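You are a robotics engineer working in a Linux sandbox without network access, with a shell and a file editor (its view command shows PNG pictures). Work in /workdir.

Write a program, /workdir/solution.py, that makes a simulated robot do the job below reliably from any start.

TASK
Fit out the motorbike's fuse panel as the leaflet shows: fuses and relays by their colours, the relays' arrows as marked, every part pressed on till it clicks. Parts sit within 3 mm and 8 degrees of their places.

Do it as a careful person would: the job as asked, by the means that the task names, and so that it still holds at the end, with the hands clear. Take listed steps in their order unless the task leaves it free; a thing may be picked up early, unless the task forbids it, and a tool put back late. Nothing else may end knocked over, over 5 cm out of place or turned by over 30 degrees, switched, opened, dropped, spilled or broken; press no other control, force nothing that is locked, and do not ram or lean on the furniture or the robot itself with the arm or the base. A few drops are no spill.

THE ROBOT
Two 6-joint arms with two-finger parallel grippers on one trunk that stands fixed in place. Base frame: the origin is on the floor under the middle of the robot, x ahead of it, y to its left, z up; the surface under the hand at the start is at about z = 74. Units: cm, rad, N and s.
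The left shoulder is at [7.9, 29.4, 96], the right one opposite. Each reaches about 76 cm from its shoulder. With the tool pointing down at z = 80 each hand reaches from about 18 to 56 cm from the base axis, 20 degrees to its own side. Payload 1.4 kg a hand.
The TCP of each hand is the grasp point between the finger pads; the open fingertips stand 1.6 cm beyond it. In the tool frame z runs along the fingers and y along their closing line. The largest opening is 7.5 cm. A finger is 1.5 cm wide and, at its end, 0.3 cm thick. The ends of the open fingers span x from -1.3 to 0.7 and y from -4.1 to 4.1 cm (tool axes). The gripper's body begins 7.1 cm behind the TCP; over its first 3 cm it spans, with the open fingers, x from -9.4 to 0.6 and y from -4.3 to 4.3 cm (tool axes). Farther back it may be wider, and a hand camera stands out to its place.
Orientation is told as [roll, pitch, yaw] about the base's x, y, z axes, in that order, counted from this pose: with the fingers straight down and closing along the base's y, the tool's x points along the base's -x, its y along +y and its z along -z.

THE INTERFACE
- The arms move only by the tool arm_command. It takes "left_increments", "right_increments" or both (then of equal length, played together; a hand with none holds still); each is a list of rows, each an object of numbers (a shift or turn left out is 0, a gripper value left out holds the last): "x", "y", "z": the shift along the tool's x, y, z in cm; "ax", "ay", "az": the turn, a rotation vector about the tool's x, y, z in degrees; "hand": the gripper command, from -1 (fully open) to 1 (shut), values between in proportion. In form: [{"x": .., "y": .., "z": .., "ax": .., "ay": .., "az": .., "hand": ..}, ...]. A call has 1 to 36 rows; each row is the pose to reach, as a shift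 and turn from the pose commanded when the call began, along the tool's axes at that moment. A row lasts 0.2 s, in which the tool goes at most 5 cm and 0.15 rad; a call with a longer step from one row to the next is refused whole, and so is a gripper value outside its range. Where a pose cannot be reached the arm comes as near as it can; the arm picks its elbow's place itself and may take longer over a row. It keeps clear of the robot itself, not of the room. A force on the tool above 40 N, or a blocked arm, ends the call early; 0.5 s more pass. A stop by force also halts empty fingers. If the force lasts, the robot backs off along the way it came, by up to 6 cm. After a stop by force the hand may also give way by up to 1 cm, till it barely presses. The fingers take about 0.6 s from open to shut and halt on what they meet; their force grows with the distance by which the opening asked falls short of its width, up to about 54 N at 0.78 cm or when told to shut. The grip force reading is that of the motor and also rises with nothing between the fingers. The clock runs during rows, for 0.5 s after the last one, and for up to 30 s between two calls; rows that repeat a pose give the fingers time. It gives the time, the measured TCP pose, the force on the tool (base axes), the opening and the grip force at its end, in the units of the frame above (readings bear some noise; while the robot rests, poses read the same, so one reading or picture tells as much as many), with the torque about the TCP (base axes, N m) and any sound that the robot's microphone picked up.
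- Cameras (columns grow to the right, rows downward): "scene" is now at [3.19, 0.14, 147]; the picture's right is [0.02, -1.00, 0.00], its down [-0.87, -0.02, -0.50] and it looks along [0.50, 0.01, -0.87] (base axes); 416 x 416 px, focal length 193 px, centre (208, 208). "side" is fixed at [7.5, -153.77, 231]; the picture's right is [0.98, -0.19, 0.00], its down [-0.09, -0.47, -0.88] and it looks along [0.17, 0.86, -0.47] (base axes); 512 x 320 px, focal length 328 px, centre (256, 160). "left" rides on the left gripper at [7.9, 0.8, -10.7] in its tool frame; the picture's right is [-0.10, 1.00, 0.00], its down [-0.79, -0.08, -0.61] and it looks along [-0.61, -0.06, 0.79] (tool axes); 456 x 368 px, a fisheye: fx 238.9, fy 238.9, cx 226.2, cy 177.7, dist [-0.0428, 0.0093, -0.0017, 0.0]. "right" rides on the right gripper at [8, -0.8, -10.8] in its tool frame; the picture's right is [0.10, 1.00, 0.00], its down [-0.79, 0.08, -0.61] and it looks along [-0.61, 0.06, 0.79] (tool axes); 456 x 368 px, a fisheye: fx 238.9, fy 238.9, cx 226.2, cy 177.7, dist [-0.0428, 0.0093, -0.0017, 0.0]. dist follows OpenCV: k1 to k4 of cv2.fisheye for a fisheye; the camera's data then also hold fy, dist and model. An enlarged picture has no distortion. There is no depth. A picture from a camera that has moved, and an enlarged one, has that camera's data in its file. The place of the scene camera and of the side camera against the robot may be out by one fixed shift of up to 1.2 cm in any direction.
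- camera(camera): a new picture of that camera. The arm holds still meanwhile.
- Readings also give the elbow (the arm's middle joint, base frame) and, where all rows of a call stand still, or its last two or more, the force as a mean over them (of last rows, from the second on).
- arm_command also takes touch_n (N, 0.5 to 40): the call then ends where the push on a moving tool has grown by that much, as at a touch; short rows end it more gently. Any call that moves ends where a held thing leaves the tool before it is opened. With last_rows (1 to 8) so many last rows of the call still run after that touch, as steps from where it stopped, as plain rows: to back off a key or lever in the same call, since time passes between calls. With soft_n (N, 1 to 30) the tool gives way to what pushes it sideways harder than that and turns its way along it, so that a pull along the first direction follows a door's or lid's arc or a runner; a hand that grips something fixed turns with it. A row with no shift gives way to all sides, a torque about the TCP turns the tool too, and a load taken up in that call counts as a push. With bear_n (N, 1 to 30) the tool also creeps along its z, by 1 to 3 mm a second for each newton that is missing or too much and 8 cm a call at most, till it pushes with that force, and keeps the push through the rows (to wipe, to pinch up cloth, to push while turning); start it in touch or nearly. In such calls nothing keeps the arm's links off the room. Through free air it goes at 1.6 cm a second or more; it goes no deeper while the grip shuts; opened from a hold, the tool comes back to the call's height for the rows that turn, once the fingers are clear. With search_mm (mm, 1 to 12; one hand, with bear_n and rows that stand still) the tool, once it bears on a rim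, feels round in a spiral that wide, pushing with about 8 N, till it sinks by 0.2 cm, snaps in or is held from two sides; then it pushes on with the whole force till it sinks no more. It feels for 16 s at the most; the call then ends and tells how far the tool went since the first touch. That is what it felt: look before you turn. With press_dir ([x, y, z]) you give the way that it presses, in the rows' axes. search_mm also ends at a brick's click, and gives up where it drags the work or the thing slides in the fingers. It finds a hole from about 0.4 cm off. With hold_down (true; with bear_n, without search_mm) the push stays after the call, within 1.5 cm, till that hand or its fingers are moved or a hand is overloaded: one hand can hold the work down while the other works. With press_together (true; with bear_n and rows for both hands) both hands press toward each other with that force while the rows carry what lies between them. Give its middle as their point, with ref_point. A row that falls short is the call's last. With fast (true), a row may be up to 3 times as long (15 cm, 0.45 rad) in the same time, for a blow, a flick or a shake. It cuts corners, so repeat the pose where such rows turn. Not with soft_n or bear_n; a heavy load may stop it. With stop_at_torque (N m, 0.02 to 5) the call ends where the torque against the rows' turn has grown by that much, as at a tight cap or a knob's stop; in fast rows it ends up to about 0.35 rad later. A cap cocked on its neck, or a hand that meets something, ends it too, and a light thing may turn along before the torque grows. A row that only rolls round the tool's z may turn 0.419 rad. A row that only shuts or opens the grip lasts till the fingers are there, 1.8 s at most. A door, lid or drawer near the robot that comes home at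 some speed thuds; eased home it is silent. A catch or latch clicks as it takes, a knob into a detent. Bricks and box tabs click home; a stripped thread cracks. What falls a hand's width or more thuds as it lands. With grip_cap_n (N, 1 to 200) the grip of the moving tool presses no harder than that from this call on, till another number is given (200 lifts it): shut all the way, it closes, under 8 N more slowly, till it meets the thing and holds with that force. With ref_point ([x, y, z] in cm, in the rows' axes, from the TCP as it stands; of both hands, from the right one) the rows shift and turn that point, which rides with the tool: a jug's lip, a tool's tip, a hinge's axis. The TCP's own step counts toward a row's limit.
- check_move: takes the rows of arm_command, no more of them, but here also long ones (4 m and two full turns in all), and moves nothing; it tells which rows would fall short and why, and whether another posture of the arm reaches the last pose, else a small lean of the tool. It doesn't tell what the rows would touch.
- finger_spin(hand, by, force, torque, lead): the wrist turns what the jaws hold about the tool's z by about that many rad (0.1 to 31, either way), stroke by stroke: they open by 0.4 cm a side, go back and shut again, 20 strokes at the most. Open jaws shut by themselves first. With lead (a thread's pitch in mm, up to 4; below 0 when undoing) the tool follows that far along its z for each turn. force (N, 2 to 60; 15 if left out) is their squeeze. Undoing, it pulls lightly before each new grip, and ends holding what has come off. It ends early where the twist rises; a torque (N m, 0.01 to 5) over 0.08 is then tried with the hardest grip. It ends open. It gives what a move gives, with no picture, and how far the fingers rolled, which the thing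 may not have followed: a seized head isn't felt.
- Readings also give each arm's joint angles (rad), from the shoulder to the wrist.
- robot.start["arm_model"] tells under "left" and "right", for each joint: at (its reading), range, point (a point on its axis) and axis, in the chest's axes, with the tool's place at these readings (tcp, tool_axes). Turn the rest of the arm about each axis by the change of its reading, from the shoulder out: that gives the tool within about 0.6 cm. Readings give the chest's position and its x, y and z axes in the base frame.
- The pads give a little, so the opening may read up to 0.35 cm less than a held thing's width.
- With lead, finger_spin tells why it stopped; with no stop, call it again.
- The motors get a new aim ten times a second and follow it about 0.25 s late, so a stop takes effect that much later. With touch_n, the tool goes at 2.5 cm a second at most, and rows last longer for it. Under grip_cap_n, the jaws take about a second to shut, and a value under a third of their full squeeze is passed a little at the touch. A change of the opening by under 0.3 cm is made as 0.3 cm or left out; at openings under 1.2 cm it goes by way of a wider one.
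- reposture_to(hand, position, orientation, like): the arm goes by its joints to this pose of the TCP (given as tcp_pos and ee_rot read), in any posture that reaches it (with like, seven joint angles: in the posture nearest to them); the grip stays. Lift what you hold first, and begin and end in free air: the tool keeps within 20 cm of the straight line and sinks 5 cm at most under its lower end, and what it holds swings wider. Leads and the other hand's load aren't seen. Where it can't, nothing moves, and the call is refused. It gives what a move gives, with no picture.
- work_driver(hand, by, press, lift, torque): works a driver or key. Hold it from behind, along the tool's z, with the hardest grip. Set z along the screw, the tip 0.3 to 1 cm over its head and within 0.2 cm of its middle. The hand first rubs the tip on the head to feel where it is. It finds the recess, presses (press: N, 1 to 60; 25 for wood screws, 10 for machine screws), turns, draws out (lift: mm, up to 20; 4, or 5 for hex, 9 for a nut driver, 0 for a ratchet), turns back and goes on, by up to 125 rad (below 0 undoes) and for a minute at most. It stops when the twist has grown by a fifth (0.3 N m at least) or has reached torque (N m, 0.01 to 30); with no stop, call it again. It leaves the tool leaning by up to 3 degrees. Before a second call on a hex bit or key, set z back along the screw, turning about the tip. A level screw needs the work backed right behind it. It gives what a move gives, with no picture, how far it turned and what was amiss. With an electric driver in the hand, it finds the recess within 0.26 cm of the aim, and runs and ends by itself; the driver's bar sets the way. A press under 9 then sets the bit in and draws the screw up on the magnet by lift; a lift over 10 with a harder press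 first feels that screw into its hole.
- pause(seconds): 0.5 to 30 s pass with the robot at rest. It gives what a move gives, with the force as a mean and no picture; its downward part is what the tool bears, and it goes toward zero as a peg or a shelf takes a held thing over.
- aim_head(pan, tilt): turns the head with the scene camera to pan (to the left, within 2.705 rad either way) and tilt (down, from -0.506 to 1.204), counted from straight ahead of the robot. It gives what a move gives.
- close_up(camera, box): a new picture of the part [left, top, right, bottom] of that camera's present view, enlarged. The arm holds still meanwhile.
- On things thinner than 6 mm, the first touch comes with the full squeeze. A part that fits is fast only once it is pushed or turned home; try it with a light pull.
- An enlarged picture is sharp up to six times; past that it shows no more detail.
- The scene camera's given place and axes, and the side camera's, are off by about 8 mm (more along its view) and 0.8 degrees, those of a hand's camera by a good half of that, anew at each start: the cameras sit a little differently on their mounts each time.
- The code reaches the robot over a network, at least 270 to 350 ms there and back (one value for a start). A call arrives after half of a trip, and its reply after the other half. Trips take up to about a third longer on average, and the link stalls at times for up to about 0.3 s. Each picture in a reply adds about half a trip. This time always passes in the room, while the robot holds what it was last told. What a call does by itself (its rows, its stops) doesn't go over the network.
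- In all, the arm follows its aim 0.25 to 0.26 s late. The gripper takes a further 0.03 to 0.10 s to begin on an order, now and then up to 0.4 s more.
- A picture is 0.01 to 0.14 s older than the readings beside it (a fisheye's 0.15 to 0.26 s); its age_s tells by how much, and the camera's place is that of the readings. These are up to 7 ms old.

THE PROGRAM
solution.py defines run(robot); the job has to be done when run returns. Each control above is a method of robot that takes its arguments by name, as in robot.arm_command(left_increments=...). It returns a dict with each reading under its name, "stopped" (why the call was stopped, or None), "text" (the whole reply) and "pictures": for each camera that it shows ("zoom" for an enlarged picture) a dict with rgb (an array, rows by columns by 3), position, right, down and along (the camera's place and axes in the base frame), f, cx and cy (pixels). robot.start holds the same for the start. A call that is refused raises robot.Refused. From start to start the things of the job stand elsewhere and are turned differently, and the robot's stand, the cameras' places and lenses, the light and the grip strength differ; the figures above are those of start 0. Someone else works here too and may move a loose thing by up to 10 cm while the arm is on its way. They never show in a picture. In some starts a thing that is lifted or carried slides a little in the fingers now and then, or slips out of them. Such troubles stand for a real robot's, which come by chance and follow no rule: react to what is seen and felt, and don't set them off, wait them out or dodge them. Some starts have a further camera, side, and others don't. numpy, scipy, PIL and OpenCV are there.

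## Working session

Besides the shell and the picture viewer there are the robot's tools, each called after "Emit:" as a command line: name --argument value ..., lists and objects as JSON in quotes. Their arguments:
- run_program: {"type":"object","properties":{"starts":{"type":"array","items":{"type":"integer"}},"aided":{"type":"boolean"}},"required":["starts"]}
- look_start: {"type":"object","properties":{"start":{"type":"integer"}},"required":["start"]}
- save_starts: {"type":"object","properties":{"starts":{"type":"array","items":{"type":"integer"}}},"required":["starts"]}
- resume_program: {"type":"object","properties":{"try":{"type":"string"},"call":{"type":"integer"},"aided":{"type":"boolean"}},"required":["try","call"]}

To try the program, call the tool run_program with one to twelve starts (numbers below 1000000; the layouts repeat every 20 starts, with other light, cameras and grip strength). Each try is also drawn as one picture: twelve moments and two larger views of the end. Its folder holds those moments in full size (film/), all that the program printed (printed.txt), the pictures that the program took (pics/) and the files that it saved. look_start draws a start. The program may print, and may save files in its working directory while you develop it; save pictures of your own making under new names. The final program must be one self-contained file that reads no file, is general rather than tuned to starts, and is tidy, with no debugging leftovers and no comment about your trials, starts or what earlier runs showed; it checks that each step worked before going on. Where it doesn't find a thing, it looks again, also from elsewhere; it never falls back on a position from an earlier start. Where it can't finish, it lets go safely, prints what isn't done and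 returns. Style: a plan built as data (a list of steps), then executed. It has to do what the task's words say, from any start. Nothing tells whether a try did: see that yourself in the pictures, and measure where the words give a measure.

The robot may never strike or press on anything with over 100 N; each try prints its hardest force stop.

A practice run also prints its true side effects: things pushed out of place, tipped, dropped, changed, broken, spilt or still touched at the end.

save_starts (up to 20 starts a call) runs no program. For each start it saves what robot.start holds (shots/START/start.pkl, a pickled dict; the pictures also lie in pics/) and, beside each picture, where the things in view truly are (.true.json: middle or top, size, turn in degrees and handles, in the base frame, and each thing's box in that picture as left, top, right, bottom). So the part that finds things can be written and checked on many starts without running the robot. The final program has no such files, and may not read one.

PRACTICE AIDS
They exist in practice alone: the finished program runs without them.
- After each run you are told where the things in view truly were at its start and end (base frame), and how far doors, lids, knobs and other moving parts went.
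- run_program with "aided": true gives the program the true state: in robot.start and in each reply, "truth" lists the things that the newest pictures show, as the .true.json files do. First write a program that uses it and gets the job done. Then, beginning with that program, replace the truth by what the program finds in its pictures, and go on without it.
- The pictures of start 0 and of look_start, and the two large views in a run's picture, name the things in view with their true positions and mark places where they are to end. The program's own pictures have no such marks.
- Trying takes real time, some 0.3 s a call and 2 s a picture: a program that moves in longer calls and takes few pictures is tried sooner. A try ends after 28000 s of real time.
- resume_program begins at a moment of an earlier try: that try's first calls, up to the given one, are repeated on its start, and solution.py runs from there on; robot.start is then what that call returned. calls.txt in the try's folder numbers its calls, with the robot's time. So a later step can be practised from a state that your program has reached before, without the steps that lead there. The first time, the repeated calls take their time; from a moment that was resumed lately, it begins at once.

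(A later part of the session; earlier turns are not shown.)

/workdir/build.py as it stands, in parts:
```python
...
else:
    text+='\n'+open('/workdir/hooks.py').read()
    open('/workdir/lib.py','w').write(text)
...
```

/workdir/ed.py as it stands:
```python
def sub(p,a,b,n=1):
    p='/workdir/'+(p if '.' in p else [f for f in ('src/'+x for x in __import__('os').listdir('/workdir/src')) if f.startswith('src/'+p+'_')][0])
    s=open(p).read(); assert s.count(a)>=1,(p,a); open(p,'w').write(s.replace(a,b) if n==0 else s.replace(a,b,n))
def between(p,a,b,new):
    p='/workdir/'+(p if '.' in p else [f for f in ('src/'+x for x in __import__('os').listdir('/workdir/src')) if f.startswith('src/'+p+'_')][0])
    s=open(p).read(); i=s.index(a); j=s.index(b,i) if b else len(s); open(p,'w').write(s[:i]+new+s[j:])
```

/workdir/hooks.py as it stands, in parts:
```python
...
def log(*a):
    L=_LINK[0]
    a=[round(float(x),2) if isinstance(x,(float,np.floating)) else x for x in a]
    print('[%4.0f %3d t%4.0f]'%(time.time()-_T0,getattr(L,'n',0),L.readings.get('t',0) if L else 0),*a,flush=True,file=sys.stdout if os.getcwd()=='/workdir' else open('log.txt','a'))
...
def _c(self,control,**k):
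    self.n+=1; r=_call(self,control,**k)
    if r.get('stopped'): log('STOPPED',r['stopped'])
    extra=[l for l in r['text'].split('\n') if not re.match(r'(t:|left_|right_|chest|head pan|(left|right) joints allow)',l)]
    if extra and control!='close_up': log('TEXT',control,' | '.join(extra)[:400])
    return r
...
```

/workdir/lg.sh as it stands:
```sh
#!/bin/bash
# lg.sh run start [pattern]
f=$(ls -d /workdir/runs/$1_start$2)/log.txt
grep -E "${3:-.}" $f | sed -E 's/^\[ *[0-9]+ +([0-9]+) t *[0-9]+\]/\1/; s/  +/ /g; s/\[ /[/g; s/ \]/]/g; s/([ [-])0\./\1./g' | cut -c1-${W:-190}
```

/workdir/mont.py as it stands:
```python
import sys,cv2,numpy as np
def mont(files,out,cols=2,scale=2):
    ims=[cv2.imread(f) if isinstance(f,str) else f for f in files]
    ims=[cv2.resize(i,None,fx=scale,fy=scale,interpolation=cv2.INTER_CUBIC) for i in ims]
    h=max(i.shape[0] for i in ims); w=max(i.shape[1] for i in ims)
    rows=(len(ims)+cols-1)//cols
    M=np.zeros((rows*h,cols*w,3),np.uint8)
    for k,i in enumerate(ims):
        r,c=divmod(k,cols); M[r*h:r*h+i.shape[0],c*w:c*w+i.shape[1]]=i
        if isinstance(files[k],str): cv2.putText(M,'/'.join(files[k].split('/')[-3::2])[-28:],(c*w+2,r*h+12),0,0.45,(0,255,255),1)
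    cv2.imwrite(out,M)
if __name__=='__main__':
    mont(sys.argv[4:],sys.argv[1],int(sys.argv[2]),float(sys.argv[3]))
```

Emit:
run_program --starts '[20,21,22,23,24,25,26,27]'

```text
start 20: the program ran to its end; ended at 1623 s after 838 calls; force stops 0; side effects: w fuse red is still touched; picture: runs/024_start20/film.png
truly, at the start (base frame, cm): yellow blade fuse middle [31.0, 10.9, 74.3], turned 90.0 degrees; red blade fuse middle [30.7, 29.9, 74.3], turned -55.0 degrees; blue blade fuse middle [39.7, -4.4, 74.3], turned -1.0 degrees; green blade fuse middle [28.9, 3.0, 74.3], turned -67.0 degrees; white relay middle [46.9, 26.0, 75.4], turned -44.0 degrees; blue relay middle [41.2, 25.5, 75.4], turned 138.0 degrees; flasher can middle [61.2, 11.9, 75.5], turned -102.0 degrees; red ignition unit middle [31.6, -8.6, 75.2], turned -152.0 degrees; clear fuse lid middle [34.6, -19.5, 75.2], turned 49.0 degrees; orange blade fuse middle [36.5, 12.0, 76.3], turned -90.0 degrees; fuse stand middle [36.5, 12.0, 75.0], turned -90.0 degrees; flasher stand middle [51.0, -17.5, 75.2], turned -90.0 degrees; relay stand middle [48.9, 19.6, 75.2], turned -108.0 degrees; float chamber lid middle [58.7, 36.2, 77.2], turned -90.0 degrees
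truly, at the end (base frame, cm): yellow blade fuse middle [47.4, 1.1, 78.7], turned 90.0 degrees; red blade fuse middle [39.7, 3.6, 85.8], turned 54.0 degrees; blue blade fuse middle [39.7, -4.4, 74.3], turned -1.0 degrees; green blade fuse middle [47.4, 3.5, 78.7], turned -90.0 degrees; white relay middle [54.6, 7.5, 78.6], turned -90.0 degrees; blue relay middle [54.6, 0.9, 78.6], turned -89.0 degrees; flasher can middle [54.6, -5.9, 78.9], turned 90.0 degrees; red ignition unit middle [47.4, -5.9, 80.1], turned 90.0 degrees; clear fuse lid middle [34.6, -19.5, 75.2], turned 49.0 degrees; orange blade fuse middle [36.5, 12.0, 76.3], turned -90.0 degrees; fuse stand middle [36.5, 12.0, 75.0], turned -90.0 degrees; relay stand middle [48.9, 19.6, 75.2], turned -108.0 degrees; flasher stand middle [51.0, -17.5, 75.2], turned -90.0 degrees; float chamber lid middle [58.7, 36.2, 77.2], turned -90.0 degrees; fuse panel leaflet middle [75.3, -0.5, 87.3], turned -90.0 degrees; brass float middle [65.2, 31.5, 77.8], turned -90.0 degrees
FAILED fit the red fuse the left hand does not see the red fuse that it is to take

start 21: the program ran to its end; ended at 2218 s after 1151 calls; force stops 1, the hardest at 44 N; side effects: w fuse blue is still touched; picture: runs/024_start21/film.png
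truly, at the start (base frame, cm): yellow blade fuse middle [27.3, 40.6, 74.3], turned -26.0 degrees; red blade fuse middle [21.4, 28.6, 74.3], turned -8.0 degrees; blue blade fuse middle [32.6, 24.4, 74.6], turned 172.0 degrees; green blade fuse middle [28.3, 7.1, 74.3], turned 90.0 degrees; white relay middle [49.5, 34.0, 75.4], turned -70.0 degrees; blue relay middle [42.0, 38.5, 75.4], turned 25.0 degrees; flasher can middle [51.8, -3.3, 75.5], turned -108.0 degrees; red ignition unit middle [24.4, -4.6, 75.2], turned 99.0 degrees; clear fuse lid middle [22.6, 8.9, 75.2], turned -73.0 degrees; orange blade fuse middle [26.5, 27.0, 76.3], turned -90.0 degrees; fuse stand middle [26.5, 27.0, 75.0], turned -90.0 degrees; flasher stand middle [36.1, -4.3, 75.2], turned -88.0 degrees; relay stand middle [40.8, 33.7, 75.2], turned -88.0 degrees; float chamber lid middle [48.7, 51.2, 77.2], turned -90.0 degrees; brass float middle [55.2, 46.5, 77.8], turned -90.0 degrees; carburettor parts board middle [55.5, 51.5, 77.0], turned -90.0 degrees
truly, at the end (base frame, cm): yellow blade fuse middle [37.5, 16.1, 78.8], turned 90.0 degrees; red blade fuse middle [28.5, 14.7, 74.3], turned 122.0 degrees; blue blade fuse middle [29.7, 14.6, 86.5], turned 99.0 degrees; green blade fuse middle [37.4, 18.5, 78.7], turned -90.0 degrees; white relay middle [44.6, 22.5, 78.6], turned -90.0 degrees; blue relay middle [44.6, 15.9, 78.6], turned -90.0 degrees; flasher can middle [44.6, 9.1, 78.9], turned 90.0 degrees; red ignition unit middle [37.4, 9.1, 80.1], turned -90.0 degrees; clear fuse lid middle [22.6, 8.9, 75.2], turned -73.0 degrees; orange blade fuse middle [26.5, 27.0, 76.3], turned -90.0 degrees; fuse stand middle [26.5, 27.0, 75.0], turned -90.0 degrees; relay stand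 middle [40.8, 33.7, 75.2], turned -88.0 degrees; flasher stand middle [36.1, -4.3, 75.2], turned -88.0 degrees; float chamber lid middle [48.7, 51.2, 77.2], turned -90.0 degrees; brass float middle [55.2, 46.5, 77.8], turned -90.0 degrees; fuse panel leaflet middle [69.3, 17.9, 87.3], turned -87.0 degrees
FAILED fit the yellow fuse the yellow fuse is not where it was seen
FAILED fit the red fuse the left hand missed the red fuse
FAILED fit the blue fuse the left hand does not see the blue fuse that it is to take

start 22: the program ran to its end; ended at 2224 s after 1165 calls; force stops 0; side effects: none; picture: runs/024_start22/film.png
truly, at the start (base frame, cm): yellow blade fuse middle [31.3, 36.8, 74.3], turned 144.0 degrees; red blade fuse middle [38.0, 26.9, 74.3], turned 3.0 degrees; blue blade fuse middle [31.9, 8.0, 74.3], turned 77.0 degrees; green blade fuse middle [35.3, 15.0, 74.3], turned -146.0 degrees; white relay middle [58.0, 31.3, 75.4], turned 131.0 degrees; blue relay middle [41.1, 35.3, 75.4], turned 33.0 degrees; flasher can middle [54.4, 3.9, 77.0], turned 94.0 degrees; red ignition unit middle [24.4, 16.2, 75.2], turned -103.0 degrees; clear fuse lid middle [30.9, -8.7, 75.2], turned -6.0 degrees; orange blade fuse middle [31.5, 22.0, 76.3], turned -90.0 degrees; fuse stand middle [31.5, 22.0, 75.0], turned -90.0 degrees; relay stand middle [49.3, 26.9, 75.2], turned -90.0 degrees; flasher stand middle [46.0, -7.5, 75.2], turned -90.0 degrees; float chamber lid middle [53.7, 46.2, 77.2], turned -90.0 degrees; brass float middle [60.2, 41.5, 77.8], turned -90.0 degrees; black carburettor top middle [59.0, 51.5, 77.2], turned -90.0 degrees
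truly, at the end (base frame, cm): yellow blade fuse middle [42.4, 11.1, 78.7], turned -90.0 degrees; red blade fuse middle [42.4, 15.9, 78.7], turned 90.0 degrees; blue blade fuse middle [42.4, 18.3, 78.7], turned -90.0 degrees; green blade fuse middle [42.4, 13.5, 78.7], turned 90.0 degrees; white relay middle [49.6, 17.4, 78.6], turned -90.0 degrees; blue relay middle [49.6, 10.9, 78.6], turned -90.0 degrees; flasher can middle [49.6, 4.1, 78.9], turned -91.0 degrees; red ignition unit middle [42.4, 4.1, 80.1], turned 89.0 degrees; clear fuse lid middle [42.4, 14.7, 78.8], turned -90.0 degrees; float chamber lid middle [53.7, 46.2, 77.2], turned -90.0 degrees; black carburettor top middle [59.0, 51.5, 77.2], turned -90.0 degrees; orange blade fuse middle [31.5, 22.0, 76.3], turned -90.0 degrees; fuse stand middle [31.5, 22.0, 75.0], turned -90.0 degrees; brass float middle [60.2, 41.5, 77.8], turned -90.0 degrees; carburettor parts board middle [60.5, 46.5, 77.0], turned -90.0 degrees; relay stand middle [49.3, 26.9, 75.2], turned -90.0 degrees

start 23: the program ran to its end; ended at 1290 s after 684 calls; force stops 1, the hardest at 96 N; side effects: w fuse yellow is still touched; picture: runs/024_start23/film.png
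truly, at the start (base frame, cm): yellow blade fuse middle [37.3, 39.3, 74.3], turned 106.0 degrees; red blade fuse middle [28.7, 38.5, 74.3], turned -104.0 degrees; blue blade fuse middle [26.5, 27.6, 74.3], turned 59.0 degrees; green blade fuse middle [36.6, 14.2, 74.3], turned 159.0 degrees; white relay middle [56.4, 27.1, 75.4], turned 43.0 degrees; blue relay middle [42.9, 35.9, 75.4], turned 164.0 degrees; flasher can middle [23.6, 5.4, 75.5], turned 75.0 degrees; red ignition unit middle [32.4, 4.7, 75.2], turned -111.0 degrees; clear fuse lid middle [31.3, -7.4, 75.2], turned 55.0 degrees; orange blade fuse middle [31.5, 22.0, 76.3], turned -90.0 degrees; fuse stand middle [31.5, 22.0, 75.0], turned -90.0 degrees; flasher stand middle [46.0, -7.5, 75.2], turned -90.0 degrees; relay stand middle [42.7, 31.0, 75.2], turned -101.0 degrees; float chamber lid middle [53.7, 46.2, 77.2], turned -90.0 degrees; brass float middle [60.2, 41.5, 77.8], turned -90.0 degrees
truly, at the end (base frame, cm): yellow blade fuse middle [39.7, 15.6, 83.4], turned 79.0 degrees; red blade fuse middle [28.7, 38.5, 74.3], turned -104.0 degrees; blue blade fuse middle [26.5, 27.6, 74.3], turned 59.0 degrees; green blade fuse middle [36.6, 14.2, 74.3], turned 159.0 degrees; white relay middle [49.6, 17.4, 78.6], turned -90.0 degrees; blue relay middle [49.6, 10.9, 78.6], turned -90.0 degrees; flasher can middle [49.6, 4.1, 78.9], turned -90.0 degrees; red ignition unit middle [42.4, 4.1, 80.1], turned 89.0 degrees; clear fuse lid middle [31.3, -7.4, 75.2], turned 55.0 degrees; orange blade fuse middle [31.5, 22.0, 76.3], turned -90.0 degrees; fuse stand middle [31.5, 22.0, 75.0], turned -90.0 degrees; relay stand middle [42.7, 31.0, 75.2], turned -101.0 degrees; flasher stand middle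 [46.0, -7.5, 75.2], turned -90.0 degrees; float chamber lid middle [53.7, 46.2, 77.2], turned -90.0 degrees; brass float middle [60.2, 41.5, 77.8], turned -90.0 degrees; fuse panel leaflet middle [73.8, 9.5, 87.3], turned -95.0 degrees
FAILED fit the yellow fuse the left hand does not see the yellow fuse that it is to take

start 24: the program ran to its end; ended at 2045 s after 1088 calls; force stops 0; side effects: w fuse blue is still touched; picture: runs/024_start24/film.png
truly, at the start (base frame, cm): yellow blade fuse middle [42.0, 42.7, 74.3], turned -90.0 degrees; red blade fuse middle [25.8, 28.0, 74.3], turned -79.0 degrees; blue blade fuse middle [42.1, 38.7, 74.3], turned -68.0 degrees; green blade fuse middle [38.2, 21.3, 75.1], turned 128.0 degrees; white relay middle [55.0, 38.2, 75.4], turned -136.0 degrees; blue relay middle [47.5, 39.9, 75.4], turned -165.0 degrees; flasher can middle [28.7, 1.9, 75.5], turned -60.0 degrees; red ignition unit middle [36.8, 13.9, 75.3], turned -92.0 degrees; clear fuse lid middle [27.5, 11.2, 75.2], turned 102.0 degrees; flasher stand middle [46.0, -2.5, 75.2], turned -90.0 degrees; orange blade fuse middle [31.5, 27.0, 76.3], turned -90.0 degrees; fuse stand middle [31.5, 27.0, 75.0], turned -90.0 degrees; relay stand middle [46.6, 32.7, 75.2], turned -88.0 degrees; float chamber lid middle [53.7, 51.2, 77.2], turned -90.0 degrees; brass float middle [60.2, 46.5, 77.8], turned -90.0 degrees; black carburettor top middle [59.0, 56.5, 77.2], turned -90.0 degrees
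truly, at the end (base frame, cm): yellow blade fuse middle [42.4, 16.1, 78.7], turned 90.0 degrees; red blade fuse middle [42.4, 20.9, 78.7], turned 90.0 degrees; blue blade fuse middle [38.0, 21.1, 83.6], turned 82.0 degrees; green blade fuse middle [42.4, 18.5, 78.7], turned -90.0 degrees; white relay middle [49.6, 22.5, 78.6], turned -89.0 degrees; blue relay middle [49.6, 15.9, 78.6], turned -90.0 degrees; flasher can middle [49.6, 9.1, 78.9], turned 90.0 degrees; red ignition unit middle [42.4, 9.1, 80.1], turned 90.0 degrees; clear fuse lid middle [27.5, 11.2, 75.2], turned 102.0 degrees; orange blade fuse middle [31.5, 27.0, 76.3], turned -90.0 degrees; fuse stand middle [31.5, 27.0, 75.0], turned -90.0 degrees; relay stand middle [46.6, 32.7, 75.2], turned -88.0 degrees; flasher stand middle [46.0, -2.5, 75.2], turned -90.0 degrees; fuse panel leaflet middle [70.2, 19.5, 87.3], turned -90.0 degrees; float chamber lid middle [53.7, 51.2, 77.2], turned -90.0 degrees; brass float middle [60.2, 46.5, 77.8], turned -90.0 degrees
FAILED fit the blue fuse the left hand does not see the blue fuse that it is to take

start 25: the program ran to its end; ended at 2035 s after 1100 calls; force stops 0; side effects: none; picture: runs/024_start25/film.png
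truly, at the start (base frame, cm): yellow blade fuse middle [33.1, 23.8, 74.3], turned 80.0 degrees; red blade fuse middle [39.4, 29.7, 74.3], turned -170.0 degrees; blue blade fuse middle [31.2, 7.5, 74.3], turned -59.0 degrees; green blade fuse middle [30.0, 14.8, 74.3], turned 175.0 degrees; white relay middle [57.6, 12.2, 76.2], turned 90.0 degrees; blue relay middle [42.5, 21.5, 75.4], turned 36.0 degrees; flasher can middle [58.7, -15.3, 75.5], turned 3.0 degrees; red ignition unit middle [39.8, -11.2, 75.2], turned -117.0 degrees; clear fuse lid middle [35.3, -3.1, 75.2], turned -15.0 degrees; orange blade fuse middle [36.5, 12.0, 76.3], turned -90.0 degrees; fuse stand middle [36.5, 12.0, 75.0], turned -90.0 degrees; relay stand middle [51.1, 17.3, 75.2], turned -89.0 degrees; flasher stand middle [50.6, -19.5, 75.2], turned -85.0 degrees; float chamber lid middle [58.7, 36.2, 77.2], turned -90.0 degrees; brass float middle [65.2, 31.5, 77.8], turned -90.0 degrees
truly, at the end (base frame, cm): yellow blade fuse middle [47.4, 1.1, 78.7], turned 90.0 degrees; red blade fuse middle [47.4, 5.9, 78.7], turned 90.0 degrees; blue blade fuse middle [47.4, 8.3, 78.7], turned -90.0 degrees; green blade fuse middle [47.4, 3.5, 78.7], turned -90.0 degrees; white relay middle [54.6, 7.5, 78.6], turned -90.0 degrees; blue relay middle [54.6, 0.8, 78.6], turned -90.0 degrees; flasher can middle [54.6, -5.9, 78.9], turned 90.0 degrees; red ignition unit middle [47.4, -5.9, 80.1], turned 90.0 degrees; clear fuse lid middle [47.4, 4.7, 78.8], turned -90.0 degrees; float chamber lid middle [58.7, 36.2, 77.2], turned -90.0 degrees

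start 26: the program ran to its end; ended at 1819 s after 1004 calls; force stops 0; side effects: none; picture: runs/024_start26/film.png
truly, at the start (base frame, cm): yellow blade fuse middle [35.9, 16.5, 74.3], turned -73.0 degrees; red blade fuse middle [35.4, 5.6, 74.3], turned 104.0 degrees; blue blade fuse middle [46.0, 6.8, 74.3], turned -35.0 degrees; green blade fuse middle [47.2, 0.0, 74.9], turned 146.0 degrees; white relay middle [56.2, 18.6, 75.4], turned -177.0 degrees; blue relay middle [52.7, 8.7, 75.8], turned 93.0 degrees; flasher can middle [42.4, -3.9, 75.5], turned 123.0 degrees; red ignition unit middle [65.9, -20.9, 75.2], turned 14.0 degrees; clear fuse lid middle [41.6, -23.2, 75.2], turned -32.0 degrees; orange blade fuse middle [41.5, 7.0, 76.3], turned -90.0 degrees; fuse stand middle [41.5, 7.0, 75.0], turned -90.0 degrees; relay stand middle [56.4, 14.1, 75.2], turned -89.0 degrees; flasher stand middle [56.2, -24.7, 75.2], turned -87.0 degrees; float chamber lid middle [63.7, 31.2, 77.2], turned -90.0 degrees
truly, at the end (base frame, cm): yellow blade fuse middle [52.4, -3.9, 78.8], turned 90.0 degrees; red blade fuse middle [52.4, 0.1, 78.8], turned -90.0 degrees; blue blade fuse middle [52.4, 3.3, 78.8], turned -90.0 degrees; green blade fuse middle [52.4, -1.5, 78.7], turned 90.0 degrees; white relay middle [59.6, 2.5, 78.6], turned -90.0 degrees; blue relay middle [59.6, -4.1, 78.6], turned -90.0 degrees; flasher can middle [59.6, -10.9, 78.9], turned 90.0 degrees; red ignition unit middle [52.4, -10.9, 80.1], turned -90.0 degrees; clear fuse lid middle [52.4, -0.3, 78.8], turned 89.0 degrees

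start 27: the program ran to its end; ended at 2749 s after 1558 calls; force stops 0; side effects: none; picture: runs/024_start27/film.png
truly, at the start (base frame, cm): yellow blade fuse middle [32.2, 32.2, 74.3], turned -69.0 degrees; red blade fuse middle [25.9, 25.6, 74.3], turned -148.0 degrees; blue blade fuse middle [26.4, 21.0, 74.3], turned 15.0 degrees; green blade fuse middle [27.7, 3.5, 74.3], turned 45.0 degrees; white relay middle [53.3, 24.7, 75.4], turned 61.0 degrees; blue relay middle [42.2, 32.3, 75.4], turned 5.0 degrees; flasher can middle [29.5, -14.4, 75.5], turned 109.0 degrees; red ignition unit middle [39.7, -8.1, 76.5], turned -179.0 degrees; clear fuse lid middle [30.0, -5.3, 75.2], turned -37.0 degrees; orange blade fuse middle [31.5, 17.0, 76.3], turned -90.0 degrees; fuse stand middle [31.5, 17.0, 75.0], turned -90.0 degrees; relay stand middle [44.3, 22.4, 75.2], turned -92.0 degrees; flasher stand middle [46.0, -12.6, 75.2], turned -89.0 degrees; float chamber lid middle [53.7, 41.2, 77.2], turned -90.0 degrees; brass float middle [60.2, 36.5, 77.8], turned -90.0 degrees; carburettor parts board middle [60.5, 41.5, 77.0], turned -90.0 degrees
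truly, at the end (base frame, cm): yellow blade fuse middle [42.4, 6.1, 78.7], turned -90.0 degrees; red blade fuse middle [42.4, 10.9, 78.7], turned 90.0 degrees; blue blade fuse middle [42.4, 13.3, 78.7], turned 90.0 degrees; green blade fuse middle [42.4, 8.5, 78.7], turned -90.0 degrees; white relay middle [49.6, 12.5, 78.6], turned -90.0 degrees; blue relay middle [49.6, 5.9, 78.6], turned -90.0 degrees; flasher can middle [33.9, 2.4, 76.4], turned 172.0 degrees; red ignition unit middle [42.4, -0.9, 80.1], turned 90.0 degrees; clear fuse lid middle [42.4, 9.7, 78.8], turned -90.0 degrees; float chamber lid middle [53.7, 41.2, 77.2], turned -90.0 degrees; black carburettor top middle [59.0, 46.5, 77.2], turned -90.0 degrees
FAILED fit the flasher can the flasher can does not click
```

```bash
cd /workdir; for s in 20 21 22 23 24 25 26 27; do echo "--- $s"; W=150 ./lg.sh 024 $s "TROUBLE|STOPPED|FAILED|SEATED|CRASH" | sed 's/TROUBLE the/T/' | tr '\n' ';' ; echo; tail -1 runs/024_start$s/log.txt; done
```

```text
--- 20
191 T blue relay did not find its socket;293 SEATED blue relay;300 T white relay is not where it was seen;308 T white relay is not where it was seen;412 SEATED white relay;503 SEATED flasher can;583 SEATED ignition unit;673 SEATED yellow fuse;758 SEATED green fuse;812 T left hand does not see the red fuse that it is to take;821 T left hand does not see the red fuse that it is to take;829 T left hand does not see the red fuse that it is to take;837 T left hand does not see the red fuse that it is to take;837 FAILED fit the red fuse the left hand does not see the red fuse that it is to take;838 FAILED let go there is no room to lay the red fuse down;
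[2110 838 t1623] FAILED let go there is no room to lay the red fuse down
--- 21
174 SEATED blue relay;283 SEATED white relay;423 SEATED flasher can;506 SEATED ignition unit;590 STOPPED stopped in row 2 (right hand): the force on the tool passed its limit at 44 N (the readings are from after the stop); the commanded pose i;644 STOPPED stopped in row 4 (left hand): the held thing left the tool; the commanded pose is now the measured one;644 T left arm was stopped: stopped in row 4 (left hand): the held thing left the tool; the commanded pose is now the measured one;670 STOPPED stopped in row 2 (left hand): the held thing left the tool; the commanded pose is now the measured one;670 T left arm was stopped: stopped in row 2 (left hand): the held thing left the tool; the commanded pose is now the measured one;687 T yellow fuse cannot be grasped as it lies;695 T yellow fuse is not where it was seen;695 FAILED fit the yellow fuse the yellow fuse is not where it was seen;772 SEATED green fuse;964 T left hand missed the red fuse;989 STOPPED stopped in row 2 (left hand): the held thing left the tool; the commanded pose is now the measured one;989 T left arm was stopped: stopped in row 2 (left hand): the held thing left the tool; the commanded pose is now the measured one;1013 T red fuse is not where it was seen;1066 T left hand missed the red fuse;1066 FAILED fit the red fuse the left hand missed the red fuse;1126 T left hand does not see the blue fuse that it is to take;1134 T left hand does not see the blue fuse that it is to take;1142 T left hand does not see the blue fuse that it is to take;1150 T left hand does not see the blue fuse that it is to take;1150 FAILED fit the blue fuse the left hand does not see the blue fuse that it is to take;1151 FAILED let go there is no room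 to lay the blue fuse down;
[2895 1151 t2218] FAILED let go there is no room to lay the blue fuse down
--- 22
222 SEATED blue relay;329 SEATED white relay;352 T left hand missed the flasher can;500 SEATED flasher can;591 SEATED ignition unit;650 T left hand does not see the yellow fuse that it is to take;704 SEATED yellow fuse;815 SEATED green fuse;836 T left hand missed the red fuse;930 T left arm finds no clear way;933 T left arm finds no clear way;1018 SEATED red fuse;1099 SEATED blue fuse;1161 SEATED lid;
[2948 1165 t2224] END
--- 23
173 SEATED blue relay;269 STOPPED stopped in row 2 (left hand): the force on the tool passed its limit at 96 N (the readings are from after the stop); the commanded pose is;298 SEATED white relay;311 T flasher can is not where it was seen;486 SEATED flasher can;576 SEATED ignition unit;638 T left hand does not see the yellow fuse that it is to take;650 T left hand does not see the yellow fuse that it is to take;666 T left hand does not see the yellow fuse that it is to take;682 T left hand does not see the yellow fuse that it is to take;682 FAILED fit the yellow fuse the left hand does not see the yellow fuse that it is to take;684 FAILED let go there is no room to lay the yellow fuse down;
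[1791 684 t1290] FAILED let go there is no room to lay the yellow fuse down
--- 24
169 SEATED blue relay;276 SEATED white relay;473 SEATED flasher can;556 SEATED ignition unit;582 T left hand missed the yellow fuse;609 T left hand missed the yellow fuse;723 SEATED yellow fuse;860 SEATED green fuse;945 SEATED red fuse;1040 T right hand does not see the blue fuse that it is to take;1071 T left hand does not see the blue fuse that it is to take;1079 T left hand does not see the blue fuse that it is to take;1087 T left hand does not see the blue fuse that it is to take;1087 FAILED fit the blue fuse the left hand does not see the blue fuse that it is to take;1088 FAILED let go there is no room to lay the blue fuse down;
[2723 1088 t2044] FAILED let go there is no room to lay the blue fuse down
--- 25
158 SEATED blue relay;273 SEATED white relay;475 SEATED flasher can;553 SEATED ignition unit;602 T right hand missed the yellow fuse;662 SEATED yellow fuse;707 T left hand does not see the green fuse that it is to take;763 SEATED green fuse;869 T left hand does not see the red fuse that it is to take;925 SEATED red fuse;1036 SEATED blue fuse;1096 SEATED lid;
[2676 1100 t2034] END
--- 26
199 SEATED blue relay;310 SEATED white relay;415 SEATED flasher can;521 SEATED ignition unit;521 T left arm finds no clear way;607 SEATED yellow fuse;621 T green fuse is not where it was seen;706 SEATED green fuse;748 T left hand does not see the red fuse that it is to take;805 SEATED red fuse;886 SEATED blue fuse;999 SEATED lid;
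[2419 1004 t1818] END
--- 27
157 SEATED blue relay;164 T white relay is not where it was seen;320 SEATED white relay;1013 FAILED fit the flasher can the flasher can does not click;1073 SEATED ignition unit;1148 SEATED yellow fuse;1237 SEATED green fuse;1261 T left hand missed the red fuse;1287 T left hand missed the red fuse;1392 SEATED red fuse;1496 SEATED blue fuse;1554 SEATED lid;
[3795 1558 t2749] END
```

```bash
cd /workdir && ./lg.sh 024 23 | awk '$1>=250 && $1<=298' | cut -c1-150; echo; ./lg.sh 024 21 | awk '$1>=572 && $1<=600' | cut -c1-150
```

```text
250 inspect white relay .64 1236 .75 [.2 -.05 -.13 -.46 -1.36 -.1] 2.7
250 arrow .8 1.0 [.61 .47 .41 .48] [1.19 1.02 .9 .99]
251 chain white relay .5 [('left', [.0, .0, -1.0], [-1.0, .0, .0], [.0, -.9, 1.6])]
254 inspect white relay .62 1297 .72 [.03 -.01 -.04 -.1 .12 -.31] 2.7
254 arrow .8 1.0 [.77 .61 .54 .62] [1.96 1.63 1.44 1.61]
255 socket left .78 3176 [.08 .1 -.1] [-.22 .44 .2]
255 gauge .71 727 [-.11 -.01 2.77] [-.02 .05 -.09 -.4 -.21 -.15]
261 socket left .77 3035 [-.01 -.01 -.05] [-.15 .42 -.01]
261 gauge .68 704 [.25 .1 1.63] [-.02 .04 -.07 -.2 -.23 -.17]
263 checkpoint hover white relay
263 press [-.07 -.08 -.13] [.03 .02 1.41] 1.41 [-2.1 -.2 .11] 2.7
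264 press [-.06 -.19 -.2] [.04 -.04 1.36] 1.38 [1.41 .08 .89] 2.7
265 press [.05 -.13 -.19] [.04 -.06 1.31] 1.32 [.61 .19 .7] 2.7
266 press [-.07 .04 -.13] [-.05 -.04 .96] .96 [-4.9 .71 -.06] 2.7
267 press [-.07 .15 -.13] [-.05 -. .84] .86 [.6 -.11 .69] 2.7
268 press [.15 .16 -.12] [-.07 .03 .71] .76 [.71 -.14 2.29] 2.7
269 STOPPED stopped in row 2 (left hand): the force on the tool passed its limit at 96 N (the readings are from after the stop); the commanded pose is
269 TEXT arm_command stops so far: 1, the hardest at 96 N | stopped in row 2 (left hand): the force on the tool passed its limit at 96 N (the readings
270 TEXT arm_command stops so far: 1, the hardest at 96 N
271 TEXT arm_command stops so far: 1, the hardest at 96 N
271 eased [.09 .17 -.86 -.04 -.22 .29] [1.5 1.29 .21] 
272 TEXT arm_command stops so far: 1, the hardest at 96 N
273 TEXT arm_command stops so far: 1, the hardest at 96 N
274 TEXT arm_command stops so far: 1, the hardest at 96 N
275 socket left .8 3049 [.03 .07 -.01] [-.15 .46 .12]
275 check white relay .74 556 [-.02 .03 .86 -2.4 -.06 .2] False
276 TEXT arm_command stops so far: 1, the hardest at 96 N
277 TEXT arm_command stops so far: 1, the hardest at 96 N
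278 socket left .81 3432 [.08 .1 -.02] [.02 .2 .07]
279 TEXT arm_command stops so far: 1, the hardest at 96 N
280 TEXT arm_command stops so far: 1, the hardest at 96 N
281 TEXT arm_command stops so far: 1, the hardest at 96 N
282 TEXT arm_command stops so far: 1, the hardest at 96 N
283 TEXT arm_command stops so far: 1, the hardest at 96 N
283 press [-.28 .01 -.17] [.03 -.11 1.26] 1.26 [-.5 .61 -.79] .0
284 TEXT arm_command stops so far: 1, the hardest at 96 N
284 press [-.28 .01 -.11] [.04 -.03 1.26] 1.26 [-.8 .81 -.48] .0
285 TEXT arm_command stops so far: 1, the hardest at 96 N
285 press [.07 .05 -.27] [.01 -.13 1.17] 1.17 [-.4 -.7 .09] .0
286 TEXT arm_command stops so far: 1, the hardest at 96 N
286 press [.06 -.01 .02] [-.03 -.01 .89] .91 [.5 .29 .6] .0
287 TEXT arm_command stops so far: 1, the hardest at 96 N
287 press [-.06 -. .02] [-.04 -.02 .74] .78 [-3.29 .88 1.64] .0
288 TEXT arm_command stops so far: 1, the hardest at 96 N
288 press [-.17 -.05 .01] [.07 -.08 .65] .72 [-1.18 -.04 3.11] .0
289 TEXT arm_command stops so far: 1, the hardest at 96 N
289 press [-.35 -.15 .12] [.07 -.09 .56] .68 [.54 .51 5.9] .0
290 TEXT arm_command stops so far: 1, the hardest at 96 N
290 press [-.41 -.15 -.06] [.01 -.23 .34] .53 [-1.84 .26 9.62] .0
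291 TEXT arm_command stops so far: 1, the hardest at 96 N
291 press [-.59 -.25 .05] [-. -.24 .16] .43 [-2.41 . 13.52] .0
292 TEXT arm_command stops so far: 1, the hardest at 96 N
292 press [-.46 -.03 -.06] [-.02 -.25 .05] .43 [-1.47 2.92 18.86] .0
293 TEXT arm_command heard: snap | stops so far: 1, the hardest at 96 N
293 press [-.75 -.01 .04] [-.04 -.21 -.32] .03 [-.48 1.43 17.83] .0
294 TEXT arm_command stops so far: 1, the hardest at 96 N
295 TEXT arm_command stops so far: 1, the hardest at 96 N
295 eased [.41 .05 -.18 .35 .57 .17] [2.09 -.09 -.92] heard: snap
296 TEXT arm_command stops so far: 1, the hardest at 96 N
297 TEXT arm_command stops so far: 1, the hardest at 96 N
298 socket left .78 3517 [.02 -.04 -.07] [.11 .23 -.13]
298 check white relay .7 522 [.01 -.06 .06 .53 1.1 -.45] True
298 SEATED white relay
298 checkpoint white relay
298 ===== fit the flasher can

574 checkpoint hover yellow fuse
574 press [-.12 -.1 -.03] [.01 .02 .68] .68 [-1.64 -1.3 -1.56] .43
575 press [-.12 -.1 -.03] [.01 .01 .64] .66 [.82 3.3 .68] .43
576 press [-.13 -.38 .04] [. .01 .55] .58 [2.25 5.1 1.94] .43
577 press [-.02 -.41 -.27] [.05 -.03 .52] .56 [-.25 1.4 2.01] .43
578 press [-.01 -.29 -.4] [.15 -.13 .38] .4 [-3.07 -5.4 1.18] .43
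579 press [-.08 -.52 -.28] [.11 -.09 .35] .49 [2.18 4.8 7.04] .43
580 press [-.58 -.5 -.28] [.15 -.1 .2] .35 [-4.41 -6. 7.32] .43
581 press [-.1 -1.03 -.24] [.18 -.14 .09] .32 [-.21 2.8 11.51] .43
582 press [-.6 -.9 -.25] [.15 -.17 -.06] .24 [-5.52 -5.4 15.05] .43
583 press [-.06 -1.42 .03] [.14 -.21 -.13] .26 [-4.11 -.09 19.51] .43
584 press [.1 -1.49 -.04] [.15 -.25 -.21] .23 [-5.45 -.89 21.85] .43
585 press [.1 -1.65 .08] [.1 -.27 -.33] .17 [-6.66 -4.39 24.98] .43
586 press [.09 -1.66 .08] [.03 -.31 -.47] .05 [-6.84 -3.79 26.08] .43
587 press [-.24 -1.48 .05] [-.04 -.43 -.7] -.14 [-6.79 -4.09 27.88] .43
588 press [-.13 -1.47 .13] [-.13 -.52 -1.] -.44 [-5.58 -1.59 28.35] .43
589 press [-.01 -1.37 .04] [-.16 -.54 -1.15] -.61 [-7.31 -3.29 27.3] .43
590 STOPPED stopped in row 2 (right hand): the force on the tool passed its limit at 44 N (the readings are from after the stop); the commanded pose i
590 TEXT arm_command heard: snap | stops so far: 1, the hardest at 44 N | stopped in row 2 (right hand): the force on the tool passed its limit at 44 
591 TEXT arm_command stops so far: 1, the hardest at 44 N
592 TEXT arm_command stops so far: 1, the hardest at 44 N
592 eased [.03 .24 .22 1.03 2.28 .58] [-2.85 -1. 5.97] heard: snap
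593 TEXT arm_command stops so far: 1, the hardest at 44 N
594 TEXT arm_command stops so far: 1, the hardest at 44 N
595 TEXT arm_command stops so far: 1, the hardest at 44 N
596 socket right .83 2968 [.07 -.26 -.21] [-.77 -.35 -.28]
596 check yellow fuse .79 356 [-.09 -.01 .42 .47 -.58 -.09] True
597 TEXT arm_command stops so far: 1, the hardest at 44 N
598 TEXT arm_command stops so far: 1, the hardest at 44 N
599 TEXT arm_command stops so far: 1, the hardest at 44 N
600 socket left .84 3297 [.04 -.05 -.] [.23 -.17 -.37]
```

```bash
cd /workdir && python3 - <<'EOF'
from ed import *
sub('hooks.py',"r'(t:|left_|right_|chest|head pan|(left|right) joints allow)'","r'(t:|left_|right_|chest|head pan|stops so far|stopped in|(left|right) joints allow)'")
EOF
cat > presses.py <<'EOF'
import re,sys,glob,numpy as np
for f in sorted(glob.glob('/workdir/runs/%s_start*/log.txt'%sys.argv[1])):
    cur=[]; part=''
    for l in open(f):
        if '=====' in l: part=l.split('fit the')[-1].strip()
        m=re.search(r'^\[ *\d+ +(\d+) t *\d+\]\s+press \[(.*?)\] \[(.*?)\] (\S+) \[(.*?)\] (\S+)',l)
        if m: cur.append((int(m[1]),np.array(m[3].split(),float),float(m[4]),np.array(m[5].split(),float),float(m[6])))
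        if 'eased' in l and cur:
            if len(sys.argv)<3 or re.search(sys.argv[2],f.split('start')[1][:-8]+' '+part):
                print(f.split('start')[1][:-8],part[:8],cur[0][0],'tip' if cur[0][4]<.1 else '',' '.join('%.1f:%.0f'%(c[2],c[3][2]) for c in cur[-7:]).replace('0.','.'),'xy',cur[-1][1][:2],'SNAP' if 'snap' in l else '')
            cur=[]
EOF
python3 presses.py 024 "^2[0-6]"; grep -h "269 t" runs/024_start23/log.txt | head -1; sed -n 268,271p runs/024_start23/calls.txt | cut -c1-400
```

```text
20 blue rel 181  1.5:4 1.6:7 1.5:8 1.5:10 1.5:10 1.4:11 1.5:14 xy [0.04 0.12] 
20 blue rel 211  .6:11 .6:13 .5:16 .4:17 .4:20 .2:20 .0:23 xy [-0.35 -0.  ] SNAP
20 blue rel 276  .8:2 .8:3 .8:6 .6:11 .6:14 .5:18 .1:18 xy [-0.06 -0.16] SNAP
20 white re 394  .8:5 .7:8 .6:12 .5:15 .4:18 .4:20 .0:19 xy [-0.22 -0.09] SNAP
20 flasher  482  .0:2 .0:4 .0:6 .1:12 .0:14 .0:16 -.1:20 xy [-0.24  0.18] SNAP
20 ignition 566  .6:0 .3:-0 .2:1 .3:5 .3:12 .2:14 .2:21 xy [ 0.01 -0.11] SNAP
20 yellow f 657  .6:6 .5:11 .4:15 .4:20 .4:24 .3:29 -.1:26 xy [-0.21  0.2 ] SNAP
20 green fu 739  .4:12 .4:17 .4:21 .2:26 .1:29 -.1:28 -.4:28 xy [-0.3  -0.24] SNAP
21 blue rel 157  .8:2 .7:5 .6:10 .5:16 .4:20 .3:23 -.1:26 xy [-0.25 -0.15] SNAP
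21 white re 268  .8:0 .7:4 .6:5 .5:7 .4:12 .4:19 -.1:18 xy [-0.21  0.05] SNAP
21 flasher  405  .7:1 .2:-1 .2:2 .2:5 .3:13 .2:15 .2:21 xy [-0.1   0.05] SNAP
21 ignition 490  .7:1 .5:-0 .2:-0 .2:3 .2:5 .2:8 .2:15 xy [-0.1   0.01] SNAP
21 yellow f 574  .3:20 .2:22 .2:25 .1:26 -.1:28 -.4:28 -.6:27 xy [-0.16 -0.54] SNAP
21 yellow f 601 tip -.0:9 .0:15 .1:23 -.1:28 -.3:30 -.2:35 -.2:39 xy [-0.41  0.43] 
21 green fu 760  .9:1 .8:1 .7:3 .7:6 .6:12 .6:20 .3:22 xy [-0.09  0.06] SNAP
21 red fuse 909  -.1:31 -.1:31 -.2:31 -.3:31 -.3:32 -.4:34 -.3:38 xy [-0.47  0.02] 
22 blue rel 205  .6:6 .6:8 .4:13 .4:19 .2:21 .2:24 -.3:26 xy [-0.25 -0.05] SNAP
22 white re 313  .8:2 .8:4 .8:7 .6:8 .5:15 .5:16 .1:19 xy [-0.08  0.11] SNAP
22 flasher  481  .4:0 .3:1 .1:0 .2:6 .1:9 .1:14 -.0:18 xy [-0.13  0.03] SNAP
22 ignition 574  .5:0 .3:0 .1:2 .1:3 .2:9 .1:12 .1:16 xy [0.02 0.07] SNAP
22 yellow f 691  .8:0 .7:1 .6:4 .7:8 .4:12 .2:16 -.1:18 xy [-0.1   0.15] SNAP
22 green fu 802  .7:2 .6:2 .6:4 .6:7 .4:12 .4:18 .1:22 xy [-0.07  0.  ] SNAP
22 red fuse 903  -.8:28 -1.2:29 -1.2:30 -1.3:32 -1.3:34 -1.2:35 -1.2:37 xy [-0.42  0.5 ] 
22 red fuse 1004  .8:1 .6:2 .6:6 .5:13 .5:24 .5:28 .1:24 xy [-0.1   0.15] SNAP
22 blue fus 1087  .9:0 .8:2 .6:5 .6:7 .5:13 .5:20 .2:22 xy [-0.09  0.04] SNAP
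22 lid 1148  .9:0 .7:1 .6:1 .4:1 .1:4 .1:5 .1:13 xy [-0.07  0.03] SNAP
23 blue rel 156  .9:5 .7:5 .7:12 .6:16 .6:18 .4:18 .2:20 xy [-0.25 -0.08] SNAP
23 white re 263  1.4:0 1.4:1 1.3:1 1.0:-0 .9:1 .8:2 xy [-0.07  0.03] 
23 white re 283 tip .8:2 .7:3 .7:6 .5:10 .4:14 .4:19 .0:18 xy [-0.04 -0.21] SNAP
23 flasher  468  .5:1 .2:-0 .2:2 .2:6 .2:11 .2:13 .1:20 xy [-0.07  0.07] SNAP
23 ignition 559  .5:1 .2:-1 .2:5 .1:6 .2:10 .2:17 .1:22 xy [-0.1   0.08] SNAP
24 blue rel 152  .5:2 .5:4 .4:5 .3:12 .2:12 .1:18 -.2:20 xy [-0.14 -0.07] SNAP
24 white re 261  .8:2 .7:3 .7:6 .5:10 .4:13 .4:20 -.1:20 xy [-0.1  -0.06] SNAP
24 flasher  455  .7:1 .5:1 .2:3 .1:4 .1:6 .2:13 .1:19 xy [-0.05  0.11] SNAP
24 ignition 539  .3:-0 .3:-0 .1:0 .1:4 .1:7 .1:13 .1:20 xy [-0.05  0.08] SNAP
24 yellow f 709  .8:4 .7:6 .6:11 .6:16 .5:20 .5:25 .2:26 xy [-0.16  0.01] SNAP
24 green fu 834  .1:26 -.1:27 -.4:28 -.5:28 -.6:28 -.8:28 -1.1:29 xy [-0.53 -0.52] SNAP
24 red fuse 931  .7:4 .6:5 .6:7 .6:14 .6:20 .5:24 .1:25 xy [-0.31  0.17] SNAP
25 blue rel 139  .5:12 .4:14 .3:18 .3:21 .2:24 .2:24 -.2:25 xy [-0.55 -0.15] SNAP
25 white re 255  .7:4 .7:8 .6:9 .5:14 .4:16 .2:21 -.1:21 xy [-0.12  0.07] SNAP
25 flasher  454  .0:3 .0:4 .0:7 -.0:11 -.1:11 -.1:16 -.2:19 xy [-0.13 -0.01] SNAP
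25 ignition 536  .5:1 .1:0 .1:6 .1:11 .1:12 .0:17 -.0:23 xy [ 0.07 -0.06] SNAP
25 yellow f 647  .5:4 .5:5 .5:9 .5:12 .4:17 .1:18 -.0:23 xy [-0.09 -0.14] SNAP
25 green fu 747  .6:6 .6:11 .4:16 .4:19 .4:26 .2:28 -.2:29 xy [-0.23  0.29] SNAP
25 red fuse 912  .8:1 .8:4 .7:5 .6:11 .6:17 .4:16 .0:19 xy [-0.15 -0.04] SNAP
25 blue fus 1022  .6:2 .6:4 .5:6 .5:12 .4:13 .3:19 -.0:19 xy [-0.03  0.16] SNAP
25 lid 1080  .4:0 .1:0 .1:4 .1:4 .1:8 .1:14 -.0:15 xy [-0.01  0.11] SNAP
26 blue rel 181  .7:6 .6:8 .5:11 .4:15 .4:19 .1:19 -.0:23 xy [-0.1 -0.3] SNAP
26 white re 285  .9:24 .8:25 .7:25 .6:25 .4:26 -.1:22 -.5:21 xy [-0.62  0.1 ] SNAP
26 flasher  396  .2:1 .1:2 .1:5 .1:9 .1:13 .1:16 -.0:21 xy [-0.12 -0.02] SNAP
26 ignition 504  .6:0 .5:0 .1:0 .2:3 .2:7 .1:10 .1:16 xy [-0.11  0.12] SNAP
26 yellow f 588  .5:22 .4:27 .1:28 -.0:27 -.1:31 -.3:30 -.6:28 xy [-0.41 -0.48] SNAP
26 green fu 692  .6:2 .6:5 .5:8 .5:12 .4:17 .2:18 -.0:19 xy [-0.17  0.02] SNAP
26 red fuse 784  .3:22 .3:26 .2:27 -.1:27 -.3:28 -.5:28 -.8:27 xy [-0.56  0.22] SNAP
26 blue fus 866  .3:18 .4:24 .3:26 .2:28 -.2:28 -.3:28 -.4:27 xy [-0.3  -0.42] SNAP
26 lid 983  .2:-0 .1:1 .2:5 .1:8 .1:10 .1:16 -.1:17 xy [-0.18  0.05] SNAP
[ 737 269 t 517] STOPPED stopped in row 2 (left hand): the force on the tool passed its limit at 96 N (the readings are from after the stop); the commanded pose is now the measured one
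268 515.8 s arm_command
269 517.0 s arm_command
270 518.2 s arm_command
271 519.5 s arm_command
```

```bash
cd /workdir && ./lg.sh 024 26 | awk '$1>=768 && $1<=806' | cut -c1-130; cd runs/024_start26; n=$(grep -n "" /dev/null; ls d*_check.jpg | tr '\n' ' '); echo $n; ls d*gauge.jpg | tr '\n' ' '
```

```text
768 settled [.03 .08 . -.13 -.05 -.18] [-1. 1.4 .3]
769 shut left .42 .5 [. -.2 .6]
772 inspect red fuse .72 509 .7 [.05 -.02 -.05 -.94 .49 -.49] .42
773 chain red fuse 1.63 [('left', [.5, .0, -.9], [.0, 1.0, .0], [.0, .0, .7])]
776 inspect red fuse .58 469 .85 [-.04 .01 .12 .28 -1.57 .07] .42
779 socket left .67 3021 [.15 .3 -.03] [-.17 -.46 .08]
780 socket right .81 2199 [-.06 .08 .08] [.29 -.07 .37]
780 gauge .67 182 [-.38 -.22 2.41] [-.11 -.01 .06 .21 .03 .02]
780 gauge .82 262 [-.32 -.22 2.39] [.06 . -.02 .01 -.21 -.02]
783 socket left .63 2586 [.25 .35 .07] [-.16 -.63 .1]
784 socket right .75 1991 [-.07 .08 .07] [.3 -.11 .38]
784 gauge .67 174 [-.1 . .83] [-.09 . .05 .03 .02 .05]
784 gauge .82 254 [-.05 . .81] [.05 . -.02 -.02 -.27 .02]
784 checkpoint hover red fuse
784 press [-.2 -.15 -.21] [-.05 .01 .81] .81 [3.47 -3.74 -.44] .42
785 press [-.3 -.26 -.27] [-.02 -.02 .76] .76 [1.98 -2.02 -.17] .42
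786 press [-.1 -.1 -.26] [.03 -.02 .63] .63 [-3.68 1.93 -.25] .42
787 press [-.1 -.1 -.26] [.02 -.02 .6] .63 [-.01 .51 1.6] .42
788 press [.04 -.27 -.16] [.05 -.07 .5] .6 [-.85 -.36 4.7] .42
789 press [.08 -.49 -.01] [.11 -.03 .4] .51 [-.37 -1.56 5.61] .42
790 press [.14 -.09 .01] [.13 -.02 .24] .42 [-6.85 3.83 9.01] .42
791 press [-.06 -.65 .06] [.06 .03 .15] .46 [-3.15 -.36 15.37] .42
792 press [.12 -1.05 .14] [.04 .03 .04] .41 [-4.98 -.21 18.86] .42
793 press [.36 -.89 .01] [-.01 -. -.1] .34 [-9.78 3.15 21.99] .42
794 press [.21 -1.34 -.03] [-.06 .02 -.17] .35 [-10.91 3.5 26.07] .42
795 press [-.23 -1.67 -.08] [-.16 .08 -.31] .23 [-9.04 1.99 27.3] .42
796 press [-.03 -1.45 -.07] [-.25 .11 -.61] -.07 [-9.02 3.39 27.09] .42
797 press [.03 -1.16 -.16] [-.35 .15 -.89] -.32 [-10.04 2.9 28.39] .42
798 press [-.32 -1.55 -.09] [-.53 .23 -1.04] -.49 [-7.93 2.48 27.51] .42
799 TEXT arm_command heard: snap
799 press [-.21 -1.25 .21] [-.56 .22 -1.39] -.85 [-6.83 2.26 27.02] .42
801 eased [.06 .01 .05 .81 -2.79 -.48] [2.37 -2.82 .34] heard: snap
805 socket left .66 3032 [.2 .23 .04] [-.12 -.52 .06]
805 check red fuse .76 244 [-.03 .01 .08 -.58 -1.65 -.05] True
805 SEATED red fuse
805 checkpoint red fuse
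805 ===== fit the blue fuse
d064_check.jpg d098_check.jpg d132_check.jpg d166_check.jpg d192_check.jpg d223_check.jpg d256_check.jpg d282_check.jpg d316_check.jpg
d057_gauge.jpg d058_gauge.jpg d061_gauge.jpg d062_gauge.jpg d091_gauge.jpg d092_gauge.jpg d095_gauge.jpg d096_gauge.jpg d125_gauge.jpg d126_gauge.jpg d129_gauge.jpg d130_gauge.jpg d159_gauge.jpg d160_gauge.jpg d163_gauge.jpg d164_gauge.jpg d185_gauge.jpg d186_gauge.jpg d189_gauge.jpg d190_gauge.jpg d216_gauge.jpg d217_gauge.jpg d220_gauge.jpg d221_gauge.jpg d249_gauge.jpg d250_gauge.jpg d253_gauge.jpg d254_gauge.jpg d275_gauge.jpg d276_gauge.jpg d279_gauge.jpg d280_gauge.jpg d309_gauge.jpg d310_gauge.jpg d313_gauge.jpg d314_gauge.jpg 
```

```bash
cd /workdir/runs/024_start26; python3 ../../mont.py /tmp/m.png 4 0.75 d253_gauge.jpg d254_gauge.jpg d256_check.jpg d282_check.jpg d306_* d307_* d308_* d316_check.jpg; ls d30*jpg; cd ../..; ./lg.sh 024 26 | awk '$1>=866 && $1<=890' | cut -c1-130 | tail -12
```

```text
d300_offer.jpg
d301_tips.jpg
d302_offer.jpg
d303_tips.jpg
d304_offer.jpg
d305_inspect.jpg
d306_inspect.jpg
d307_socket.jpg
d308_socket.jpg
d309_gauge.jpg
879 press [-. -1.18 -.15] [-.27 -.45 -.83] -.27 [-8.59 -3.31 28.15] .42
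880 TEXT arm_command heard: snap
880 press [.93 -1.53 -.01] [-.3 -.42 -.96] -.42 [-5.78 -3.35 27.07] .42
882 eased [.34 .01 .33 3.82 -3.71 -1.96] [-7.19 -5.02 15.77] heard: snap
884 TEXT arm_command right hand out of reach, approached as far as the arm can: row 1 (row 1: the arm would meet the other arm; sh
886 socket right .6 1549 [.15 -.33 -.36] [-.22 -.63 -.66]
886 check blue fuse .71 228 [-.03 -.03 .09 -.41 -2.35 .23] True
886 SEATED blue fuse
886 checkpoint blue fuse
886 ===== fit the lid
888 TEXT arm_command heard: pop
890 leaflet 84.39 [18.15 . . . . 5.7] 1.5Traceback (most recent call last):
  File "/workdir/runs/024_start26/../../mont.py", line 13, in <module>
    mont(sys.argv[4:],sys.argv[1],int(sys.argv[2]),float(sys.argv[3]))
    ~~~~^^^^^^^^^^^^^^^^^^^^^^^^^^^^^^^^^^^^^^^^^^^^^^^^^^^^^^^^^^^^^^
  File "/workdir/runs/024_start26/../../mont.py", line 4, in mont
    ims=[cv2.resize(i,None,fx=scale,fy=scale,interpolation=cv2.INTER_CUBIC) for i in ims]
         ~~~~~~~~~~^^^^^^^^^^^^^^^^^^^^^^^^^^^^^^^^^^^^^^^^^^^^^^^^^^^^^^^^
cv2.error: OpenCV(4.12.0) /io/opencv/modules/imgproc/src/resize.cpp:4208: error: (-215:Assertion failed) !ssize.empty() in function 'resize'
```

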